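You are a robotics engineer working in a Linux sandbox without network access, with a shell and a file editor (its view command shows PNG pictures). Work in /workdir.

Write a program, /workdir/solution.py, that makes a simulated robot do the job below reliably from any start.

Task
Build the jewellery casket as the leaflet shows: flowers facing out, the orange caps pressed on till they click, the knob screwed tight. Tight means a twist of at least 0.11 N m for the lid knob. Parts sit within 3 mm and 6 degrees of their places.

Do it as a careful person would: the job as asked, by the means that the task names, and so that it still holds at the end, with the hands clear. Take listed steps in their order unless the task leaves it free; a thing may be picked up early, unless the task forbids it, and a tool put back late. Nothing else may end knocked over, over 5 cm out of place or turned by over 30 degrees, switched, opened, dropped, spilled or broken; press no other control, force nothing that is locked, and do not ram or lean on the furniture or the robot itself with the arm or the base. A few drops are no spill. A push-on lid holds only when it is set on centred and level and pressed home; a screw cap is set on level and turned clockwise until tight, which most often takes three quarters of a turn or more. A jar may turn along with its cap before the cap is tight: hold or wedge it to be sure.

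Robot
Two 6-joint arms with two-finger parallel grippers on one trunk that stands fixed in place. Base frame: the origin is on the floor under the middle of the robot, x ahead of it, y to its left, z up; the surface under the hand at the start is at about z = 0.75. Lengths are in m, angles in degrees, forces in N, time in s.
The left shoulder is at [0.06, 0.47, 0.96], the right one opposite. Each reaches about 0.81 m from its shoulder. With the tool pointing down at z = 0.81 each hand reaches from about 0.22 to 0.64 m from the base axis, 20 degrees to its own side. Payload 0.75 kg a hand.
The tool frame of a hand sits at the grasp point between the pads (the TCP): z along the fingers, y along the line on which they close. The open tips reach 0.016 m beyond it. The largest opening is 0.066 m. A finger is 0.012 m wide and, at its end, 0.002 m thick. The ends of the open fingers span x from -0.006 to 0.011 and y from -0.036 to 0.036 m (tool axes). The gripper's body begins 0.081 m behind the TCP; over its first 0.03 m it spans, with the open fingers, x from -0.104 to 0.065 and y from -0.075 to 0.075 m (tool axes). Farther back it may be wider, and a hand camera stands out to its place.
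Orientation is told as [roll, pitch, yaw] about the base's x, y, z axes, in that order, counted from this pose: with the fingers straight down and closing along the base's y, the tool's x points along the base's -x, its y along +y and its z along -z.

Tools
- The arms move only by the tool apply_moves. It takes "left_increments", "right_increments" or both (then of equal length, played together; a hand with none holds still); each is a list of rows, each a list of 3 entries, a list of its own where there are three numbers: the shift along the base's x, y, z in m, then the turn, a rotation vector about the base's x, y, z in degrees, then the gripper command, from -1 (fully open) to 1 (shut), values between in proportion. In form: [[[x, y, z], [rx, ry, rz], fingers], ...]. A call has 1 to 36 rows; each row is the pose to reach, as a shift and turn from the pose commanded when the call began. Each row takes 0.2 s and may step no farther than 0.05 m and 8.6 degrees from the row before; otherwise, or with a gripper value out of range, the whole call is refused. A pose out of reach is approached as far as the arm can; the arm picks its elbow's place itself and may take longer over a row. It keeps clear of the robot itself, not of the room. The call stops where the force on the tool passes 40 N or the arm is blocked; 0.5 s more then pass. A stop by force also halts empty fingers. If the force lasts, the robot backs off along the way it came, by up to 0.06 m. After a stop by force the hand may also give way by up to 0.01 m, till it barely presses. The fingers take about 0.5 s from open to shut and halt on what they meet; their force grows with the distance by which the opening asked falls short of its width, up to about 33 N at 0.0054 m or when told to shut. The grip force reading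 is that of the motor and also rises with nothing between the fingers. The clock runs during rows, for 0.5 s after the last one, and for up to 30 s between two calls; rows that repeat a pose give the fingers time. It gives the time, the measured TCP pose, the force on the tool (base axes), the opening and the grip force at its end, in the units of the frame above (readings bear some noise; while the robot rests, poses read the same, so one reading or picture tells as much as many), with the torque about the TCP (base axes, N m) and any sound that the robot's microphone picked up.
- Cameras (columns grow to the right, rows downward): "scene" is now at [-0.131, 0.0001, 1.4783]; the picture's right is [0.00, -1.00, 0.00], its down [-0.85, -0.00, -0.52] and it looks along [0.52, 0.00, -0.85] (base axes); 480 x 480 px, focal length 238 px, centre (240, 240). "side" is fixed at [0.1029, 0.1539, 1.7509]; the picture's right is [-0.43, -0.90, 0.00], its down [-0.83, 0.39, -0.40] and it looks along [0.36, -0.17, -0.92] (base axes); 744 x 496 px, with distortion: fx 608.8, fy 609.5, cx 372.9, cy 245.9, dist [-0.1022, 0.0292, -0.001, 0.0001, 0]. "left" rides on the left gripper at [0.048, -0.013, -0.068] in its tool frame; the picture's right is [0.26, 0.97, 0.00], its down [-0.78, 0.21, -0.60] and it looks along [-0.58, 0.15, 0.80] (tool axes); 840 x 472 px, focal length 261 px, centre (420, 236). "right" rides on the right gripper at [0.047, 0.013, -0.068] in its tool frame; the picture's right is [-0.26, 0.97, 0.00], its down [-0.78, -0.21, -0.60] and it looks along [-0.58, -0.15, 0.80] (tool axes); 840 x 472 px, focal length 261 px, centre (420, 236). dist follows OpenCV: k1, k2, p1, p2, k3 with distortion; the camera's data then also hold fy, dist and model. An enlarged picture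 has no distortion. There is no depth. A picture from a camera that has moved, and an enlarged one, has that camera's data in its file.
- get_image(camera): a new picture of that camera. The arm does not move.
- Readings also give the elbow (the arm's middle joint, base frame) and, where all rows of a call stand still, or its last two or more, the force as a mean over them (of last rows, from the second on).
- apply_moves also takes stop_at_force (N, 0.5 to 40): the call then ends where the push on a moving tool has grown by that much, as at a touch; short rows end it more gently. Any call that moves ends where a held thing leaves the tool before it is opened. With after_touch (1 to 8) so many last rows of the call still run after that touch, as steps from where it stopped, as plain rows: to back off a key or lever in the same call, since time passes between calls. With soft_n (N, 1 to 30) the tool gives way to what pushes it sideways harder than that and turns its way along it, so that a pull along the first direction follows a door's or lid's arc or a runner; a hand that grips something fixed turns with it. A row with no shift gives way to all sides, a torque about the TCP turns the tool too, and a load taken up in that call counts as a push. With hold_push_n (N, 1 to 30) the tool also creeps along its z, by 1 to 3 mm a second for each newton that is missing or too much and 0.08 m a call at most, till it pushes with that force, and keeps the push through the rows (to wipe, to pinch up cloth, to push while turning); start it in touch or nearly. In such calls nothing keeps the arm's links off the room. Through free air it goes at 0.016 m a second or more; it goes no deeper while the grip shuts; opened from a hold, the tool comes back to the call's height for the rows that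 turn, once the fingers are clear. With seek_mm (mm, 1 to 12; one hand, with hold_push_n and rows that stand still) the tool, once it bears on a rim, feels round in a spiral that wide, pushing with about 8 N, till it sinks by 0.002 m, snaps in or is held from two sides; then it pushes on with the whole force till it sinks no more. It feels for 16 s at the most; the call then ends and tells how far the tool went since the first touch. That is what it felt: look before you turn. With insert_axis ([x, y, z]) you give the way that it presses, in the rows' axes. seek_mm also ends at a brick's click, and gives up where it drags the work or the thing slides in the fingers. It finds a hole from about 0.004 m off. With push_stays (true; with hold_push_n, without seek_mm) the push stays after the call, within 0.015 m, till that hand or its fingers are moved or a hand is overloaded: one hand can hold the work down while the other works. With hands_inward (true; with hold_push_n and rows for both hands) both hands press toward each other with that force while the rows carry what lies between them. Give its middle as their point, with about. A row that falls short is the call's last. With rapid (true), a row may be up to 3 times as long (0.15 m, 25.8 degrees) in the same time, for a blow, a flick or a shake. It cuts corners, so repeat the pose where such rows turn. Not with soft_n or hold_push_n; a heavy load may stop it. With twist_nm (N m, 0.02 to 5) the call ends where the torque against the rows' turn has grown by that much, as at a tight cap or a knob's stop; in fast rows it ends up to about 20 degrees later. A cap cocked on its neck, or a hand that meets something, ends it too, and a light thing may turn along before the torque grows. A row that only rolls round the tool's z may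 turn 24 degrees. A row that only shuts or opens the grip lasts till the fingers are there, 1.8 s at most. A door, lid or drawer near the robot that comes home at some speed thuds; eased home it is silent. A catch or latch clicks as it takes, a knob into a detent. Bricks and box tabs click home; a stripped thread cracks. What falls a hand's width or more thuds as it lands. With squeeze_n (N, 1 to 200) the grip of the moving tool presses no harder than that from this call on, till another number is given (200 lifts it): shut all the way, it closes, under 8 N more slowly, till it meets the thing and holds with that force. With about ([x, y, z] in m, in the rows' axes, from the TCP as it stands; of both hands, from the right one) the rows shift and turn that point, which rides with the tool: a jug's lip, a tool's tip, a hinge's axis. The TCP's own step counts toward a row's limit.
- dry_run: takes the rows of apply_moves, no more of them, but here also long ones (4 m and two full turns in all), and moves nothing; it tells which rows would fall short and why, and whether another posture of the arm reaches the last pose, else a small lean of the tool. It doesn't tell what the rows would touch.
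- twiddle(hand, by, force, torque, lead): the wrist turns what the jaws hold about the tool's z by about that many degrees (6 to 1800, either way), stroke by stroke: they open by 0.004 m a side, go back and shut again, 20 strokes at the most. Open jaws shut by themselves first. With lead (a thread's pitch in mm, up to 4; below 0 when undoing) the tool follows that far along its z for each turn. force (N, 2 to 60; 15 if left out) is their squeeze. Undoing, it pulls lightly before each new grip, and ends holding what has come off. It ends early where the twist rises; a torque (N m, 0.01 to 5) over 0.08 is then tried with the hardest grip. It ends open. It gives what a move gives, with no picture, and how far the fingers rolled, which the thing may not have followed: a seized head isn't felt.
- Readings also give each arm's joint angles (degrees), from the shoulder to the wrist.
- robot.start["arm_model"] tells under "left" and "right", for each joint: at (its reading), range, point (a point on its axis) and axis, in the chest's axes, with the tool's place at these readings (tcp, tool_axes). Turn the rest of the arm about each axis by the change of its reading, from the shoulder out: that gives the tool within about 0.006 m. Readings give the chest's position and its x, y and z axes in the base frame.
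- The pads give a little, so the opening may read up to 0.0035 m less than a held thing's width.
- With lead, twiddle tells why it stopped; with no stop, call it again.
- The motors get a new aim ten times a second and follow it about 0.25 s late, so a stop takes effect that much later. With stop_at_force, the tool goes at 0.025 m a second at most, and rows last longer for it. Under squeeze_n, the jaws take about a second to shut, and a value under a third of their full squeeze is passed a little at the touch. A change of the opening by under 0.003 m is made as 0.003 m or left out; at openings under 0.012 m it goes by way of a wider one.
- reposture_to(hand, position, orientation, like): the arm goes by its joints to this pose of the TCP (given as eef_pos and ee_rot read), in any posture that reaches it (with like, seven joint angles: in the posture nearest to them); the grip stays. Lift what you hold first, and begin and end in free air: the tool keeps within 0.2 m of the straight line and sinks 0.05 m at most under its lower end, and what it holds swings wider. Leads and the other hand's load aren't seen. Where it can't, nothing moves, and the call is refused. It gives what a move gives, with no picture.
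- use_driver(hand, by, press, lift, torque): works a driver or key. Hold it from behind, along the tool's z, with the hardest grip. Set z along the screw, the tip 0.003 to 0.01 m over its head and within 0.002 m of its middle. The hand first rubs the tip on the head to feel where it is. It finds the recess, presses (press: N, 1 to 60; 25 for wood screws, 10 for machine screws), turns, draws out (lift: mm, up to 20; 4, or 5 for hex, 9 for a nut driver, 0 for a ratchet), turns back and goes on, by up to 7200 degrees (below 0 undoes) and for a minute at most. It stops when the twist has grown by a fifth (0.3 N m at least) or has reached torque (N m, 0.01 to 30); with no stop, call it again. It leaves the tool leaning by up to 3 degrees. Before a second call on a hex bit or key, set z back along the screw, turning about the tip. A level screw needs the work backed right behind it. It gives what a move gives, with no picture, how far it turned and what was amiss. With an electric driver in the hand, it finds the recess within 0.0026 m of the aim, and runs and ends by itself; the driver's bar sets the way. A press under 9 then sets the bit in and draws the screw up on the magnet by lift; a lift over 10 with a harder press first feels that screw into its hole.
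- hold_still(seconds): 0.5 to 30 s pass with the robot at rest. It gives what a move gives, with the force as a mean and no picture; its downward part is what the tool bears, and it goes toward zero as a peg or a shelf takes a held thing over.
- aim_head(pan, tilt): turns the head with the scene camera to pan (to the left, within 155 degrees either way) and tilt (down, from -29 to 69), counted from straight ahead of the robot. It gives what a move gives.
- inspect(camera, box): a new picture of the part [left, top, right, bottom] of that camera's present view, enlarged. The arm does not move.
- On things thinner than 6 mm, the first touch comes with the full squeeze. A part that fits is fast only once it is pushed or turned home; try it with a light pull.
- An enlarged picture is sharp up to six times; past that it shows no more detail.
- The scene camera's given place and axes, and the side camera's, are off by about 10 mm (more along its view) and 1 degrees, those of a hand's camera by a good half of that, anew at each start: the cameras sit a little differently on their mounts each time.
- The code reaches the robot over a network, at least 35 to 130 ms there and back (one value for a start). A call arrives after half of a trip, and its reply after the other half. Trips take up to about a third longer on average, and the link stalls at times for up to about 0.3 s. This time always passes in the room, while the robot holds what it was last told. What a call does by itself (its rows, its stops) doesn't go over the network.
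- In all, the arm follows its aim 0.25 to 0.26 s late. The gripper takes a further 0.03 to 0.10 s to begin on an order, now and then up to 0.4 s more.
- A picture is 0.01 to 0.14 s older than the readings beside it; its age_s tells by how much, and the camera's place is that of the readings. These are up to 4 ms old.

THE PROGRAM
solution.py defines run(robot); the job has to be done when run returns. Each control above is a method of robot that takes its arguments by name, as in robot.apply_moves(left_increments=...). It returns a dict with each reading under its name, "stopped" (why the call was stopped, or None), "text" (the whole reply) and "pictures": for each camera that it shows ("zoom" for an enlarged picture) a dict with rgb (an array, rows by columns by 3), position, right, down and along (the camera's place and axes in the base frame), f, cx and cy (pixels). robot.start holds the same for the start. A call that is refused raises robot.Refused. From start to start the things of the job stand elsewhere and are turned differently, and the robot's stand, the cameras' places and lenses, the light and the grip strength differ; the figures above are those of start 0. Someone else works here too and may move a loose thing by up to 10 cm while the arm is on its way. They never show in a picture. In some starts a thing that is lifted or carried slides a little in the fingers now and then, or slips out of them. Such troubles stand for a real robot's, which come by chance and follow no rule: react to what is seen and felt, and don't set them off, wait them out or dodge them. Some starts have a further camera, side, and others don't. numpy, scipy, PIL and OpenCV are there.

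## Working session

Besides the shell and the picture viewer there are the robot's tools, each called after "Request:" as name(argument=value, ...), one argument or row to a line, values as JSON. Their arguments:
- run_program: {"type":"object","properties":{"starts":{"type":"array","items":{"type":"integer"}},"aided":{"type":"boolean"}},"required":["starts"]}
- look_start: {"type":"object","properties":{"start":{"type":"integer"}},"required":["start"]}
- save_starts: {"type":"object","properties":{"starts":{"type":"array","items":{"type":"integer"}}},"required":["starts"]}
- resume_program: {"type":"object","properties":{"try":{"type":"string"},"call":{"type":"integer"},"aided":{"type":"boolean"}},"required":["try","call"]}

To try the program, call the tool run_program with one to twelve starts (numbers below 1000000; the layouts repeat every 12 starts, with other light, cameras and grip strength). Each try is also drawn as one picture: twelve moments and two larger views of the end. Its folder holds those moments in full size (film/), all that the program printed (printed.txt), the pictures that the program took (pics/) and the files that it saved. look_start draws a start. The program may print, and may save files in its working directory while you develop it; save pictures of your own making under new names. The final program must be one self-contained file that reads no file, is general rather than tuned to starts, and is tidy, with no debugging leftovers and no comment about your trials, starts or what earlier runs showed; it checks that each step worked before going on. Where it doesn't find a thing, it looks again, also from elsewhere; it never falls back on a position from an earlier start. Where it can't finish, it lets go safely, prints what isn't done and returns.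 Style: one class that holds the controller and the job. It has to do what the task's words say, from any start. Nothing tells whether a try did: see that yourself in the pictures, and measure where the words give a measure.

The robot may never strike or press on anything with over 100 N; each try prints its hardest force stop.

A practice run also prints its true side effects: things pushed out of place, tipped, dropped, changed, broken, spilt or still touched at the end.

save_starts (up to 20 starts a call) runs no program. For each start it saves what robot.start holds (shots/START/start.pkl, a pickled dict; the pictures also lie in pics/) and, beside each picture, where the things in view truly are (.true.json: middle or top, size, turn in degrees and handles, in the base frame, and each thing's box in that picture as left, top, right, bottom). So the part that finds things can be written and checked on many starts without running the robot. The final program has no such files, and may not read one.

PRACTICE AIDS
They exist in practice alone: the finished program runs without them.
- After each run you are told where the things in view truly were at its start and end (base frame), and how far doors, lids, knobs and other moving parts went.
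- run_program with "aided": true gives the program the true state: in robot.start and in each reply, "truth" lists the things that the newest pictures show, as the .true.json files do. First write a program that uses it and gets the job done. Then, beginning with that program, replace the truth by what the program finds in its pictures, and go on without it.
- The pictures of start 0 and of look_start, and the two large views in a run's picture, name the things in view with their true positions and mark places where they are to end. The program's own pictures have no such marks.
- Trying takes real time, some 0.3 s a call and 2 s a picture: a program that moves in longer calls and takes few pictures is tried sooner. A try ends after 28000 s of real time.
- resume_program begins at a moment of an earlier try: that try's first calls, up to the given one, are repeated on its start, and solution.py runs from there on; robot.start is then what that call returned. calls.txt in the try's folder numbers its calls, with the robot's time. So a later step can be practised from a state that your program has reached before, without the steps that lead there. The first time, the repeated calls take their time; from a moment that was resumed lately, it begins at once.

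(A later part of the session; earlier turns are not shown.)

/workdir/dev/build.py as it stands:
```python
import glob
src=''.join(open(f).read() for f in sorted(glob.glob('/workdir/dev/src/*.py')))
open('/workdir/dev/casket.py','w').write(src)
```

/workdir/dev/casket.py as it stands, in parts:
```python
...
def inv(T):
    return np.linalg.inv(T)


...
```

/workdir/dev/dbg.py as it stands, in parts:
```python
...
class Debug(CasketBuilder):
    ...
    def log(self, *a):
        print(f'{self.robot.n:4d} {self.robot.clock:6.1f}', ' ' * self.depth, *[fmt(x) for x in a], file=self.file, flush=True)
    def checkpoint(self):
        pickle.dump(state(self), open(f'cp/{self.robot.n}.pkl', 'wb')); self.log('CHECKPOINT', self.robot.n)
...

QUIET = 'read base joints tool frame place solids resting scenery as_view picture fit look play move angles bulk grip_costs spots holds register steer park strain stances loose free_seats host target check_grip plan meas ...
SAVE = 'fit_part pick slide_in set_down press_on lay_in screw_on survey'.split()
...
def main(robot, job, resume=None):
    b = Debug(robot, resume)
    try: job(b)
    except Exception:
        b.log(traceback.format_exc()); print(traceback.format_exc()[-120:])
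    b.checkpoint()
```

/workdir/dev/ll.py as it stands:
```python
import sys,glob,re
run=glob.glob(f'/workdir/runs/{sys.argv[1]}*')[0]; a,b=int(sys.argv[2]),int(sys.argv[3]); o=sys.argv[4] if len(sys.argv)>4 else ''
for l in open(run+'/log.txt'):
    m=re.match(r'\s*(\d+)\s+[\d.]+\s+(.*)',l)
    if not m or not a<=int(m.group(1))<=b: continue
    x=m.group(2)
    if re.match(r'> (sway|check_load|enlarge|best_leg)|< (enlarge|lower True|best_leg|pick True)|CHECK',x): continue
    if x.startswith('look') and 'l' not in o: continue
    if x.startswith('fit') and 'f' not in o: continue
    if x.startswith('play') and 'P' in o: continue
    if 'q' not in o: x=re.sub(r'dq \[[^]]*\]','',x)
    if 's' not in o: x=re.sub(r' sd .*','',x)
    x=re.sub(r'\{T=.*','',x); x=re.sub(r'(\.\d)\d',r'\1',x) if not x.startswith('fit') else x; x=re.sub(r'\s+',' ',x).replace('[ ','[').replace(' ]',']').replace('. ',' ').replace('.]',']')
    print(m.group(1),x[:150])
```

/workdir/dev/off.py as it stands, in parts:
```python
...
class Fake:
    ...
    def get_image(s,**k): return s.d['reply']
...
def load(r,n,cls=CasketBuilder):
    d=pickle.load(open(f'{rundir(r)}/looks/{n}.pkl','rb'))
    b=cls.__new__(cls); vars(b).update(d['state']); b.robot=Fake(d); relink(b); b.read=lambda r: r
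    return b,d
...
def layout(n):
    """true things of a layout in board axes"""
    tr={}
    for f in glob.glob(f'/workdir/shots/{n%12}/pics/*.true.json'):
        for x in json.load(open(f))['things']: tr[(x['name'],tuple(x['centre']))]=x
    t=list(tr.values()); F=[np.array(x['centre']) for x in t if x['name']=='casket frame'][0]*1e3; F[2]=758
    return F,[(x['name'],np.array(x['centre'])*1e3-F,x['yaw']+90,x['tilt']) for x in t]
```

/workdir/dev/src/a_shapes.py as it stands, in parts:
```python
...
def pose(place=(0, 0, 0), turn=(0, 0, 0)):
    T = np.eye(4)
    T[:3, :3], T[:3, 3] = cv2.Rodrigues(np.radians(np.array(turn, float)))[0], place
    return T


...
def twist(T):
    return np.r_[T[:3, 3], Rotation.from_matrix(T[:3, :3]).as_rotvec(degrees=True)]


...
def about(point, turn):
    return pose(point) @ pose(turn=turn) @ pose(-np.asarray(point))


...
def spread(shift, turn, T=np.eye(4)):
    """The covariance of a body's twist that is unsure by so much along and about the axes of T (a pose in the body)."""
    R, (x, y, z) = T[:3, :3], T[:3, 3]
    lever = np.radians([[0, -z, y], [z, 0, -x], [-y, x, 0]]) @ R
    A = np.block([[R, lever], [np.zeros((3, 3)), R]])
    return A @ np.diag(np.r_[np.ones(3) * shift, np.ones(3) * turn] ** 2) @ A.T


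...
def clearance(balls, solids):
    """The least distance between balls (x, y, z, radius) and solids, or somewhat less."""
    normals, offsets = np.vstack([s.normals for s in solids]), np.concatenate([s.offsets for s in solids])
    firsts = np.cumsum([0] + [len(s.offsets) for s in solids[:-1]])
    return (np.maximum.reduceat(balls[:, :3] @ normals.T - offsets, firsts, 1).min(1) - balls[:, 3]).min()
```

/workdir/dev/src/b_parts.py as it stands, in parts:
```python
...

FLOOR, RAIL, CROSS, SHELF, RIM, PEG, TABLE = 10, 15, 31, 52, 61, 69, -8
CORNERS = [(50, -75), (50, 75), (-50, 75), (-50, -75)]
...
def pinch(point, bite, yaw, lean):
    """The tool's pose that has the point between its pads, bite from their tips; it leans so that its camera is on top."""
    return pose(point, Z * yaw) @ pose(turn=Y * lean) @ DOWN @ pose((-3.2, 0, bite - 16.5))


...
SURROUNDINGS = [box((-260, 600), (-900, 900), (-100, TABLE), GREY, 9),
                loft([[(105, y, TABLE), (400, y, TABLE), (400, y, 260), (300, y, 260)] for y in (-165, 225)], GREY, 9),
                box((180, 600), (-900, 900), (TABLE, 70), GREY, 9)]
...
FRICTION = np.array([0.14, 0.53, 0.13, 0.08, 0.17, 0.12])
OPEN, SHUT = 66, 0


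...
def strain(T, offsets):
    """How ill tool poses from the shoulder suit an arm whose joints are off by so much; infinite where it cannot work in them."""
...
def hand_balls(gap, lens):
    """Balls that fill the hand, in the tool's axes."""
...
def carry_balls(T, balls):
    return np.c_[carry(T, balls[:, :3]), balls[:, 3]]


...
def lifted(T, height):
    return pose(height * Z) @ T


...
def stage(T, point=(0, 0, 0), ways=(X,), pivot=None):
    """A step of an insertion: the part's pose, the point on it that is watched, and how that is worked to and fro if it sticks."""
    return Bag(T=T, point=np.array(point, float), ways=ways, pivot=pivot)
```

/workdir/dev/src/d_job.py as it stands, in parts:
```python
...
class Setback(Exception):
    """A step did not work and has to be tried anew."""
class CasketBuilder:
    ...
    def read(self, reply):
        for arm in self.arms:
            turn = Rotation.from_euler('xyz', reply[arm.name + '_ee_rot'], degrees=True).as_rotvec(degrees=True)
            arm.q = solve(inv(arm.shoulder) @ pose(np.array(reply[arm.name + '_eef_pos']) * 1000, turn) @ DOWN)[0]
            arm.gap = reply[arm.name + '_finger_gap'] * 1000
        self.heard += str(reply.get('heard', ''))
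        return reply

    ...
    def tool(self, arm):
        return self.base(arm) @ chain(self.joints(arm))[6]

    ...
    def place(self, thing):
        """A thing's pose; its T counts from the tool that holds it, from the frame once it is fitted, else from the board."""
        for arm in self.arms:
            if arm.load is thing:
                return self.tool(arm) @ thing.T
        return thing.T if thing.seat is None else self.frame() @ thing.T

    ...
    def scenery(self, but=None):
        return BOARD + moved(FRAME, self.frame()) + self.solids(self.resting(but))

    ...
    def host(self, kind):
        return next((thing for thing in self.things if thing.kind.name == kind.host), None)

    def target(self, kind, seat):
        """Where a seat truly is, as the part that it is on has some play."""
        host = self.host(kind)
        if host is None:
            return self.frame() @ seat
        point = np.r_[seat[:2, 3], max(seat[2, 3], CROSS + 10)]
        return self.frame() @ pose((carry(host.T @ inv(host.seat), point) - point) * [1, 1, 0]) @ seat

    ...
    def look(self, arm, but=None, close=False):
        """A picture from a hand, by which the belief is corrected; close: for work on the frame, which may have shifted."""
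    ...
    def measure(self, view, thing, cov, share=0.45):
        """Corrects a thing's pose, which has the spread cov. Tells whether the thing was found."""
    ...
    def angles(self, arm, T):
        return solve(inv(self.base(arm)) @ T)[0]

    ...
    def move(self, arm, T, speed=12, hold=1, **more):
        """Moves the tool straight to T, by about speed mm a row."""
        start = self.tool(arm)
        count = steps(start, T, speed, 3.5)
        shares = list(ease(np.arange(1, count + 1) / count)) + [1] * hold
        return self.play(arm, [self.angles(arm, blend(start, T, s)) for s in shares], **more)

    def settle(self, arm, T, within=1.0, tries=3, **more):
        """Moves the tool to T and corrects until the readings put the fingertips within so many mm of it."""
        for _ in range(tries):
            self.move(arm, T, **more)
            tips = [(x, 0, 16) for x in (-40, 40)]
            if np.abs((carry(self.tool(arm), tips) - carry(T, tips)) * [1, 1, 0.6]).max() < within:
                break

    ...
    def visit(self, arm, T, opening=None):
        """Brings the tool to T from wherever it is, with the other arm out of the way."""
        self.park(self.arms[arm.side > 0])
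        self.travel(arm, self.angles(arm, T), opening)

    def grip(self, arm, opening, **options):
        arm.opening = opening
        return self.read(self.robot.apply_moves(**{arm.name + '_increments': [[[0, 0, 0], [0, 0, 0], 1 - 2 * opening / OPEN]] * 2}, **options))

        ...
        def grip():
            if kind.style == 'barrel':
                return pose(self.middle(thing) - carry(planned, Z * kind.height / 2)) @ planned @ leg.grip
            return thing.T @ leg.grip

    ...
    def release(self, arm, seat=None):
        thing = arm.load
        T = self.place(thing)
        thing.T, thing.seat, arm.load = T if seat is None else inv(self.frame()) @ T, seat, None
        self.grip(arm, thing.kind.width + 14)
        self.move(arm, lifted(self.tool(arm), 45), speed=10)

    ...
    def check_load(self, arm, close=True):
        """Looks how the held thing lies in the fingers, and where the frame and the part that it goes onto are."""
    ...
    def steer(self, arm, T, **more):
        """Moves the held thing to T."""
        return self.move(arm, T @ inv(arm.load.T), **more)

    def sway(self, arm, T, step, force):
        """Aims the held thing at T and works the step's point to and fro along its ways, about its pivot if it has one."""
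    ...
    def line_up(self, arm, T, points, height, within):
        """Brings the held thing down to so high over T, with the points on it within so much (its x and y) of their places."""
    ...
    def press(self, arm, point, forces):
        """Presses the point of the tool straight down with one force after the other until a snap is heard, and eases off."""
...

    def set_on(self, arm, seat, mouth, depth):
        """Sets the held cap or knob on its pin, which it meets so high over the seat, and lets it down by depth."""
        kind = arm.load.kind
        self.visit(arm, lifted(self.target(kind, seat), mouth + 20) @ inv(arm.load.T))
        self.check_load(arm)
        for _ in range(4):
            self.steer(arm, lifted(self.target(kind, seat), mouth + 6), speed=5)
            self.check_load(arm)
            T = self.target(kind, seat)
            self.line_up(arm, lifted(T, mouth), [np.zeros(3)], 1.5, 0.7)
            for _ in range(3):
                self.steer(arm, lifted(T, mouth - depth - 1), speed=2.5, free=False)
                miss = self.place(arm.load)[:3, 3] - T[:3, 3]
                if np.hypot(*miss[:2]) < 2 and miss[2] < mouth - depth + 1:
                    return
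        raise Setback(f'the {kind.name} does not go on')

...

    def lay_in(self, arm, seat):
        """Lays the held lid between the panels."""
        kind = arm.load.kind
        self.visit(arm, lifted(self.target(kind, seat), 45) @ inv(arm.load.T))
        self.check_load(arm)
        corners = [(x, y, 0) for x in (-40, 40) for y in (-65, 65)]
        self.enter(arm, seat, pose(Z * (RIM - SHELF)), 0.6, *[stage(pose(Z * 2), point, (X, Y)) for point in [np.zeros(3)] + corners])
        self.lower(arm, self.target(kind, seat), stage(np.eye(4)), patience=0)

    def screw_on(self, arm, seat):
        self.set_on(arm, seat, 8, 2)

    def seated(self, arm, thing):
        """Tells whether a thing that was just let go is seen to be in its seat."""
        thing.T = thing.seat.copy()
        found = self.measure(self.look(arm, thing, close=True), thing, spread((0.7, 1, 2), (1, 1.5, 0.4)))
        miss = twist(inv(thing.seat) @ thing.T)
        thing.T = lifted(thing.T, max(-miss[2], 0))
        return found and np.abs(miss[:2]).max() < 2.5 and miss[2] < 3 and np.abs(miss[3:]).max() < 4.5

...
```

```bash
cd /workdir/dev; python3 ll.py 015 707 720 f | grep -v "fit[12] share 0.[67]. n \(4..\|[56].\) "; sed 's/dq \[[^]]*\]//; s/  */ /g' ../runs/015_start5/log.txt | awk '$1>=716' | grep "NOTE\|STOP\|SOUND\|play 1[0-9]" | sed "s/'//g; s/, foot_top_z.*//; s/ miss.*gap/ gap/" | cut -c1-250
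```

```text
707 play 15 at [-0.2 1.4 96.7] miss [-0.0 0.3 -0.2] [-0.1 0.0 -0.0] F [-0 1 2] gap 23.9
709 fit3 share 0.88 n 212 d [-0.02 -0.12 0.1 -0.13 0.09 -0.14]
710 fit1 share 0.54 n 141 d [0 0.09 -0.02 0.27 0.06 0.01]
711 play 4 at [0.7 1.2 83.2] miss [0.9 0.3 0.2] [0.1 0.1 0.2] F [0 0 2] gap 23.9
713 fit3 share 0.90 n 222 d [0.06 0.04 -0.03 -0.03 0.11 -0.06]
714 fit1 share 0.58 n 150 d [-0.02 0 0.04 -0.06 -0.03 -0.04]
714 > line_up left T[-0.1 0.9 77 0 0 0.1] [[0 0 0]] 1.5 0.7
715 play 2 at [0.0 1.6 79.4] miss [0.1 0.6 0.1] [0.1 0.0 0.0] F [0 -1 2] gap 23.9
716 play 3 at [-0.1 2.0 75.3] miss [-0.0 1.1 0.8] [0.1 -0.0 -0.1] F [0 1 4] gap 23.9
717 NOTE [{'centre': [0.47, 0.1, 0.85], 'yaw': -171.0, 'tilt': 0, 'foot_top_z': [0.84, 0.86]}]
718 NOTE M [0.0 0.1 -0.0] F [-0.5 -1.4 2.3] g 10.8 
718 NOTE stroke 0 by 150 z 73.1
719 play 12 at [0 1.1 73.6] miss [0.9 -0.6 1.4] [-0.3 -0.1 0.6] F [-7 6 1] gap 24.2
719 NOTE M [-0.1 -0.0 0.1] F [-7 5.6 0.6] g 11.2 
720 play 13 at [-0.4 1.2 73.4] miss [0.4 -0.6 1.2] [-0.3 0.1 0.3] F [-6 5 1] gap 24.2
720 NOTE M [-0.0 -0.0 0.0] F [-5.5 5.1 0.9] g 11.7 
 717 981.8 NOTE [{centre: [0.437, 0.1, 0.845], yaw: -171.0, tilt: 0
 718 982.8 NOTE M [ 0.03 0.15 -0.04] F [-0.5 -1.4 2.3] g 10.80 
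 718 982.8 NOTE stroke 0 by 150 z 73.19
 719 985.8 play 12 at [ 0. 1.16 73.68] gap 24.2
 719 985.8 NOTE M [-0.12 -0.09 0.11] F [-7. 5.6 0.6] g 11.20 
 720 988.9 play 13 at [-0.45 1.24 73.41] gap 24.2
 720 988.9 NOTE M [-0.07 -0.02 0.04] F [-5.5 5.1 0.9] g 11.70 
 721 988.9 NOTE [{centre: [0.435, 0.102, 0.842], yaw: 41.0, tilt: 0
 724 997.8 NOTE M [0.11 0.05 0.02] F [-1. 1.5 2. ] g 8.60 
 724 997.8 NOTE stroke 1 by 180 z 73.77
 725 1001.3 play 14 at [-0.24 -0.28 74.49] gap 24.2
 725 1001.3 NOTE M [-0.02 -0.02 0.07] F [-7.1 4.3 1.3] g 7.70 
 726 1007.8 play 16 at [-0.3 0.34 74.41] gap 24.2
 726 1007.8 NOTE M [-0.17 -0.08 0.03] F [-9.4 7.8 0. ] g 7.80 
 727 1007.8 NOTE [{centre: [0.437, 0.1, 0.842], yaw: -138.0, tilt: 0
 730 1016.6 NOTE M [0.13 0.11 0.01] F [-1.8 1.7 1.9] g 8.40 
 730 1016.6 NOTE stroke 2 by 180 z 74.84
 731 1020.4 play 14 at [-0.82 -1. 75.44] gap 24.2
 731 1020.4 NOTE M [-0.12 -0.06 0.09] F [-6.6 5. 1.1] g 8.80 
 732 1024.2 play 16 at [ 0.08 -0.4 75.34] gap 24.2
 732 1024.2 NOTE M [-0.15 -0.05 0.03] F [-8.5 8.5 0.9] g 8.20 
 733 1024.2 NOTE [{centre: [0.437, 0.1, 0.841], yaw: 44.0, tilt: 0
 736 1033.0 NOTE M [ 0.02 -0.06 -0.04] F [-3. 5.2 1.3] g 8.90 
 736 1033.0 NOTE stroke 3 by 180 z 75.71
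 737 1037.1 play 14 at [ 0.05 -1.58 76.44] gap 24.2
 737 1037.1 NOTE M [ 0.04 -0.1 0.05] F [-6. 4.8 2.5] g 8.70 
 738 1040.9 play 16 at [ 0.34 -1.25 76.42] gap 24.2
 738 1040.9 NOTE M [-0.14 -0.02 0.06] F [-8.3 8.8 2.3] g 9.50 
 739 1040.9 NOTE [{centre: [0.437, 0.099, 0.841], yaw: -135.0, tilt: 0
 742 1049.7 NOTE M [-0.2 -0.02 -0.03] F [-3.1 5. 1. ] g 8.20 
 742 1049.7 NOTE stroke 4 by 180 z 76.73
 743 1054.2 play 14 at [-0.24 -3.31 77.67] gap 24.2
 743 1054.2 NOTE M [-0.03 -0.1 0.03] F [-7.7 4.9 1.4] g 8.30 
 744 1058.0 play 16 at [ 0.34 -1.51 77.38] gap 24.2
 744 1058.0 NOTE M [-0.11 -0.03 0.03] F [-10. 9.8 1.4] g 8.60 
 745 1058.0 NOTE [{centre: [0.438, 0.098, 0.84], yaw: 45.0, tilt: 0
 748 1066.8 NOTE M [0.05 0.09 0.05] F [-1.1 3.2 2.4] g 7.50 
 748 1066.8 NOTE stroke 5 by 180 z 77.30
 749 1070.6 play 14 at [ 0.07 -2.33 77.9 ] gap 24.2
 749 1070.6 NOTE M [-0.02 -0.13 0.03] F [-7.7 5. 2.2] g 8.10 
 750 1074.4 play 16 at [ 0.56 -1.9 77.83] gap 24.2
 750 1074.4 NOTE M [-0.07 -0.05 0.05] F [-10.1 9.2 1.9] g 7.90 
 751 1074.4 NOTE [{centre: [0.438, 0.098, 0.84], yaw: -134.0, tilt: 0
 754 1083.2 NOTE M [ 0.02 0.1 -0.04] F [-0.7 2.4 2.9] g 9.30 
 754 1083.2 NOTE stroke 6 by 180 z 77.27
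 755 1087.0 play 14 at [-0.01 -3.61 77.71] gap 24.2
 755 1087.0 NOTE M [ 0.01 -0.07 0.05] F [-7.3 5. 2.8] g 8.90 
 756 1090.8 play 16 at [ 0.09 -1.46 77.53] gap 24.2
 756 1090.8 NOTE M [-0.09 -0.03 0.04] F [-11.4 10.5 1.8] g 9.00 
 757 1090.8 NOTE [{centre: [0.438, 0.098, 0.839], yaw: 46.0, tilt: 0
 760 1099.5 NOTE M [0.04 0.04 0. ] F [-1.2 2.8 2.8] g 7.80 
 760 1099.5 NOTE stroke 7 by 180 z 77.45
 761 1104.2 STOPPED apply_moves stopped in row 11 (left hand): the held thing left the tool; the commanded pose is now the measured one
 762 1105.0 play 14 at [ 0.49 -7.3 86.99] gap 0.0
 762 1105.0 NOTE M [ 0.03 -0.01 0.01] F [-0.8 0.9 4.7] g 20.70 stopped in row 11 (left hand): the held thing left the tool; the commanded pose is now the measured one
 763 1105.0 NOTE [{centre: [0.438, 0.098, 0.839], yaw: 29.0, tilt: 0
 766 1115.5 NOTE M [0.08 0.04 0.06] F [-1.2 2. 1.2] g 22.30 
 766 1115.5 NOTE stroke 8 by 180 z 85.26
 767 1119.2 play 14 at [ 1.07 -7.26 85.36] gap 0.0
 767 1119.2 NOTE M [0.15 0.06 0.04] F [ 4.5 -7.5 -2.2] g 22.50 
 768 1123.0 play 16 at [ 0.1 -9.1 86.78] gap 0.0
 768 1123.0 NOTE M [-0.07 -0.06 0.03] F [-5.8 4.3 2.4] g 22.70 
 769 1123.0 NOTE [{centre: [0.436, 0.101, 0.839], yaw: 28.0, tilt: 0
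 772 1132.6 NOTE M [0.16 0.09 0.03] F [ 2.3 -4.1 1.3] g 0.10 
 772 1132.6 NOTE stroke 9 by 180 z 83.86
 773 1136.0 play 14 at [ 0.78 -10.04 84.7 ] gap 0.3
 773 1136.0 NOTE M [ 0.1 -0.01 0.01] F [ 5.5 -7.4 -1.6] g 0.10 
 774 1139.8 play 16 at [ -1.71 -12.39 84.49] gap 0.3
 774 1139.8 NOTE M [-0.1 -0.09 0.05] F [-5. 3.1 0.7] g 0.10 
 775 1139.8 NOTE [{centre: [0.436, 0.101, 0.839], yaw: 29.0, tilt: 0
 778 1149.5 NOTE M [0.06 0. 0.02] F [-1.4 2.2 0.1] g 0.10 
 778 1149.5 NOTE stroke 10 by 180 z 82.65
 779 1154.9 play 14 at [ -1.89 -13.05 82.41] gap 0.9
 779 1154.9 NOTE M [0.12 0.03 0.02] F [ 4.9 -7.1 -0.9] g 0.10 
 780 1158.7 play 16 at [ -2.94 -13.78 82.29] gap 0.9
 780 1158.7 NOTE M [-0.06 -0.1 0.03] F [-5.6 3. 1. ] g 0.10 
 781 1158.7 NOTE [{centre: [0.436, 0.102, 0.839], yaw: 29.0, tilt: 0
 784 1168.1 NOTE M [0.12 0.07 0.01] F [ 0.4 -2.4 2.9] g 0.10 
 784 1168.1 NOTE stroke 11 by 180 z 80.96
 785 1171.5 play 14 at [ -2.64 -13.92 81.31] gap 0.6
 785 1171.5 NOTE M [0.13 0.06 0.07] F [ 4.1 -7. -1.7] g 0.10 
 786 1175.3 play 16 at [ -4.29 -14.92 79.77] gap 0.6
 786 1175.3 NOTE M [-0.03 -0.09 0.05] F [-6.2 4.1 0.1] g 0.10 
 787 1175.3 NOTE [{centre: [0.437, 0.102, 0.839], yaw: 29.0, tilt: 0
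 790 1184.9 NOTE M [0.03 0.07 0.01] F [-2.6 3. 0.7] g 25.40 
 790 1184.9 NOTE stroke 12 by 180 z 79.38
 791 1188.2 play 14 at [ -4.21 -15.58 79.2 ] gap 0.0
 791 1188.2 NOTE M [0.1 0.03 0.09] F [ 4.9 -7.7 -1.4] g 25.80 
 792 1192.0 play 16 at [ -4.56 -15.1 78.14] gap 0.0
 792 1192.0 NOTE M [-0.04 -0.14 0.04] F [-5.5 4.5 0.2] g 26.00 
 793 1192.0 NOTE [{centre: [0.436, 0.102, 0.839], yaw: 29.0, tilt: 0
 796 1201.8 NOTE M [-0.12 -0.04 -0.07] F [-3.8 2.2 -0.5] g 0.70 
 796 1201.8 NOTE stroke 13 by 180 z 72.49
 797 1207.6 play 14 at [ -6.59 -15.67 72.78] gap 0.9
 797 1207.6 NOTE M [0.14 0.05 0.05] F [ 4.8 -6.6 -2. ] g 0.00 
 798 1211.4 play 16 at [ -7.66 -17.77 71.83] gap 0.6
 798 1211.4 NOTE M [-0.01 -0.13 -0.01] F [-6.6 3.9 0.8] g 0.10 
 799 1211.4 NOTE [{centre: [0.438, 0.102, 0.839], yaw: 29.0, tilt: 0
 802 1220.8 NOTE M [0.05 0.02 0.04] F [ 0.6 -1.8 1.9] g 0.00 
 803 1221.7 NOTE M [0.1 0.02 0.03] F [ 0.8 -0.3 1.6] g 0.10 
 804 1223.1 NOTE M [0.07 0.15 0.09] F [ 8.6 -11.1 -0.7] g 0.10 
 805 1224.5 NOTE M [0.1 0.06 0.09] F [ 7.4 -10.4 -1.3] g 0.10 
 806 1225.8 NOTE M [0.11 0.1 0.07] F [ 7.4 -9.8 -0.6] g 0.00 
 807 1225.8 NOTE [{centre: [0.432, 0.104, 0.839], yaw: 26.0, tilt: 0
 808 1226.8 NOTE M [0.08 0.14 0.08] F [ 7.4 -10.1 -1.3] g 0.00 
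 809 1228.4 NOTE M [0.07 0.04 0.03] F [ 5.9 -8.6 -1.7] g 0.10 
 810 1229.8 NOTE M [0.13 0.12 0.1 ] F [ 6.9 -9.2 -0.9] g 0.10 
 811 1231.2 NOTE M [0.11 0.05 0.07] F [ 6.4 -9.3 -1.7] g 0.10 
 812 1231.2 NOTE [{centre: [0.432, 0.104, 0.839], yaw: 26.0, tilt: 0
 813 1232.2 NOTE M [0.05 0.07 0.07] F [ 5.6 -7.7 -1.7] g 0.00 
 814 1233.6 NOTE M [0.07 0.1 0.07] F [ 6.7 -9. -1.5] g 0.10 
 815 1234.9 NOTE M [0.07 0.08 0.09] F [ 5.7 -8.1 -0.8] g 0.10 
 816 1236.3 NOTE M [0.1 0.08 0.08] F [ 5.4 -8.5 -1.4] g 0.10 
 817 1236.3 NOTE [{centre: [0.432, 0.104, 0.839], yaw: 26.0, tilt: 0
 818 1237.3 NOTE M [0.08 0.08 0.11] F [ 5.8 -7.7 -2. ] g 0.10 
 819 1238.9 NOTE M [0.13 0.05 0.06] F [ 4.2 -6.8 -2.2] g 0.10 
 820 1240.3 NOTE M [0.08 0.1 0.05] F [ 4.7 -7.3 -1.7] g 0.10 
 821 1241.6 NOTE M [0.11 0. 0.05] F [ 4.9 -6.7 -1.9] g 0.10 
 822 1241.6 NOTE [{centre: [0.432, 0.104, 0.839], yaw: 26.0, tilt: 0
```

```bash
cd /workdir/dev
python3 - <<'E'
s=open('src/d_job.py').read()
a=s.index("    def set_on(self"); b=s.index("    def lay_in(")
s=s[:a]+'''    def set_on(self, arm, seat):
        """Sets the held cap or knob on its pin."""
        kind = arm.load.kind
        self.visit(arm, lifted(self.target(kind, seat), PIN + 18) @ inv(arm.load.T))
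        self.check_load(arm)
        for _ in range(4):
            self.steer(arm, lifted(self.target(kind, seat), PIN + 6), speed=5)
            self.check_load(arm)
            T = self.target(kind, seat)
            self.line_up(arm, lifted(T, PIN), [np.zeros(3)], 1.5, 0.7)
            self.steer(arm, lifted(T, 3), speed=2.5, free=False)
            for force in (0.4, 0.7, 0):
                miss = self.place(arm.load)[:3, 3] - T[:3, 3]
                if np.hypot(*miss[:2]) < 2 and miss[2] < PIN - 2:
                    return
                if force:
                    self.sway(arm, lifted(T, 3.5), stage(T, ways=(X, Y)), force)
        raise Setback(f'the {kind.name} does not go on')

    def press_on(self, arm, seat):
        """Sets the held cap on its peg and presses until it clicks."""
        self.heard = ''
        self.set_on(arm, seat)
        self.press(arm, arm.load.T[:3, 3], range(8, 35, 4))

'''+s[b:]
a=s.index("    def screw_on(self"); b=s.index("    def seated(")
s=s[:a]+'''    def sweeps(self, arm, knob, grip):
        """For each start round the knob's axis, the grips through which the arm can turn it clockwise from there."""
        grips = np.array([pose(turn=-Z * angle) @ grip for angle in range(0, 360, STROKE_STEP)])
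        tools = self.place(knob) @ grips
        balls, solids = hand_balls(knob.kind.width + 22, arm.mount[:3, 3]), self.scenery(knob) + SURROUNDINGS
        able = [cost < 7 and clearance(carry_balls(T, balls), solids) > 2 for T, cost in zip(tools, self.strain(arm, tools))]
        return [np.roll(grips, -k, 0)[:np.argmin([*np.roll(able, -k)[:18], False])] for k in range(len(grips))]

    def turn(self, arm, T, grips, rows=2):
        """Turns the gripped knob, which is at T, through the grips until it resists. Tells by how much, and whether it did resist."""
        tools = [T @ grips[0]] + [about(T[:3, 3], -Z * STROKE_STEP * k / rows) @ T @ grips[0] for k in range(1, rows * (len(grips) - 1) + 1)]
        stopped = self.play(arm, self.angles(arm, np.array(tools[1:])), free=False, twist_nm=TWIST)['stopped']
        return STROKE_STEP / rows * np.argmax([np.trace(self.tool(arm)[:3, :3].T @ tool[:3, :3]) for tool in tools]), bool(stopped)

    def screw_on(self, arm, seat):
        """Sets the held knob on its stud and gives it its first turn."""
        self.set_on(arm, seat)
        self.grip(arm, SHUT, squeeze_n=SQUEEZE)
        grips = self.sweeps(arm, arm.load, inv(arm.load.T))[0]
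        if len(grips) > 1:
            self.turn(arm, lifted(self.target(arm.load.kind, seat), 3.5), grips[:9])

    def tighten(self, knob):
        """Turns the knob stroke by stroke until it twice resists the twist."""
        kind, wide = knob.kind, knob.kind.width + 22
        ways = [(arm, grips, len(grips) - lean / 12) for arm in self.arms for lean in range(0, 56, 5)
                for grips in self.sweeps(arm, knob, pinch(Z * kind.height / 2, 3, 0, lean))]
        arm, grips, _ = max(ways, key=lambda way: way[2])
        self.visit(arm, lifted(self.place(knob) @ grips[0], 30), wide)
        total, resisted = 0, False
        while total < 3000:
            view = self.look(arm, knob, close=True)
            self.measure(view, self.host(kind), spread((0.5, 0.7, 0.2), (0.2, 1, 0.3)))
            T = lifted(self.target(kind, knob.seat), max(4 - total / 360, 0))
            self.settle(arm, T @ grips[0], 1.6, speed=6)
            self.grip(arm, SHUT, squeeze_n=SQUEEZE)
            angle, stopped = self.turn(arm, T, grips[:3] if resisted else grips, 6 if resisted else 2)
            self.grip(arm, wide)
            if resisted and stopped:
                return arm, T, grips
            total, resisted = total + angle, stopped
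            self.play(arm, self.angles(arm, T @ grips[[*range(int(angle / STROKE_STEP), -1, -1), 0]]))

'''+s[b:]
open('src/d_job.py','w').write(s)
s=open('src/b_parts.py').read()
s=s.replace("FLOOR, RAIL, CROSS, SHELF, RIM, PEG, TABLE = 10, 15, 31, 52, 61, 69, -8","FLOOR, RAIL, CROSS, SHELF, RIM, TABLE, PIN = 10, 15, 31, 52, 61, -8, 8")
s=s.replace("OPEN, SHUT = 66, 0","OPEN, SHUT = 66, 0\nSQUEEZE, TWIST, STROKE_STEP = 12, 0.15, 15")
open('src/b_parts.py','w').write(s)
s=open('dbg.py').read()
s=s.replace("QUIET = 'read","QUIET = 'sweeps read")
open('dbg.py','w').write(s)
E
python3 build.py; cat > t20.py <<'E'
from off import *
b,d=load('013',725); knob=[t for t in b.things if t.kind.name=='knob'][0]
import time
for n in (0,1,2,3,4,8,9,11):
    F,_=layout(n); b.belief[:3]=F; b.belief[3]=0; t0=time.time()
    ways=[(arm.name,lean,len(g),len(g)-lean/12) for arm in b.arms for lean in range(0,56,5) for g in b.sweeps(arm,knob,pinch(Z*11,3,0,lean))]
    print(n,F,max(ways,key=lambda w:w[3]),round(time.time()-t0,1))
E
python3 t20.py
cat > /workdir/solution.py <<'E'
import sys
sys.path.insert(0,'/workdir/dev')
from dbg import *
def note(b,r,h):
    t=[l for l in r['text'].split('\n') if not any(l.startswith(k) for k in ('clock','left_','right_','chest','head','left joints','right joints','stops so','truth'))]
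    b.log('NOTE','M',np.array(r[h+'_moment']),'F',np.array(r[h+'_ft_force']),'g',r[h+'_grasp_force'],' | '.join(t)[:300])
def truth(b,h):
    r=b.robot.get_image(camera=h)
    b.log('NOTE',str([{k:v for k,v in x.items() if k not in('box','size','name','foot_top_z')} for x in r.get('truth') or [] if 'knob' in x['name']]))
def job(b):
    arm=b.arms[0]; thing=arm.load; seat=pose((0,0,69))
    play=b.play
    def noted(arm,*a,**k):
        r=play(arm,*a,**k)
        if 'twist_nm' in k: note(b,r,arm.name); truth(b,arm.name)
        return r
    b.play=noted
    b.screw_on(arm,seat); b.release(arm,seat); b.seated(arm,thing)
    arm,T,grips=b.tighten(thing); h=arm.name
    del b.play
    b.checkpoint()
    b.move(arm,T@grips[0]); b.settle(arm,T@grips[0]); a=0
    for sq in (8,12,18,26,200):
        note(b,b.grip(arm,SHUT,squeeze_n=sq),h)
        for k in range(3):
            r=b.play(arm,[b.angles(arm,about(T[:3,3],-Z*(a+x))@T@grips[0]) for x in (2,4,6,8)],free=False); note(b,r,h); a+=8
        truth(b,h)
    b.grip(arm,50); b.move(arm,lifted(b.tool(arm),40))
def run(robot): main(robot, job, ('013_start5',706))
E
```

```text
0 [536.  50. 758.] ('left', 25, 4, 1.9166666666666665) 0.1
1 [536. 100. 758.] ('left', 35, 10, 7.083333333333334) 0.1
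2 [486. 100. 758.] ('left', 0, 18, 18.0) 0.1
3 [436. 200. 758.] ('left', 0, 18, 18.0) 0.1
4 [436.   0. 758.] ('left', 30, 11, 8.5) 0.1
8 [486.  50. 758.] ('right', 45, 8, 4.25) 0.1
9 [536.   0. 758.] ('left', 30, 3, 0.5) 0.1
11 [486.   0. 758.] ('left', 25, 4, 1.9166666666666665) 0.1
```

```bash
cd /workdir; wc dev/src/*.py; cat solution.py
```

```text
  128   704  4906 dev/src/a_shapes.py
  190  1736 10593 dev/src/b_parts.py
  213  1616 11869 dev/src/c_vision.py
  824  5552 45249 dev/src/d_job.py
 1355  9608 72617 total
import sys
sys.path.insert(0,'/workdir/dev')
from dbg import *
def note(b,r,h):
    t=[l for l in r['text'].split('\n') if not any(l.startswith(k) for k in ('clock','left_','right_','chest','head','left joints','right joints','stops so','truth'))]
    b.log('NOTE','M',np.array(r[h+'_moment']),'F',np.array(r[h+'_ft_force']),'g',r[h+'_grasp_force'],' | '.join(t)[:300])
def truth(b,h):
    r=b.robot.get_image(camera=h)
    b.log('NOTE',str([{k:v for k,v in x.items() if k not in('box','size','name','foot_top_z')} for x in r.get('truth') or [] if 'knob' in x['name']]))
def job(b):
    arm=b.arms[0]; thing=arm.load; seat=pose((0,0,69))
    play=b.play
    def noted(arm,*a,**k):
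        r=play(arm,*a,**k)
        if 'twist_nm' in k: note(b,r,arm.name); truth(b,arm.name)
        return r
    b.play=noted
    b.screw_on(arm,seat); b.release(arm,seat); b.seated(arm,thing)
    arm,T,grips=b.tighten(thing); h=arm.name
    del b.play
    b.checkpoint()
    b.move(arm,T@grips[0]); b.settle(arm,T@grips[0]); a=0
    for sq in (8,12,18,26,200):
        note(b,b.grip(arm,SHUT,squeeze_n=sq),h)
        for k in range(3):
            r=b.play(arm,[b.angles(arm,about(T[:3,3],-Z*(a+x))@T@grips[0]) for x in (2,4,6,8)],free=False); note(b,r,h); a+=8
        truth(b,h)
    b.grip(arm,50); b.move(arm,lifted(b.tool(arm),40))
def run(robot): main(robot, job, ('013_start5',706))
```

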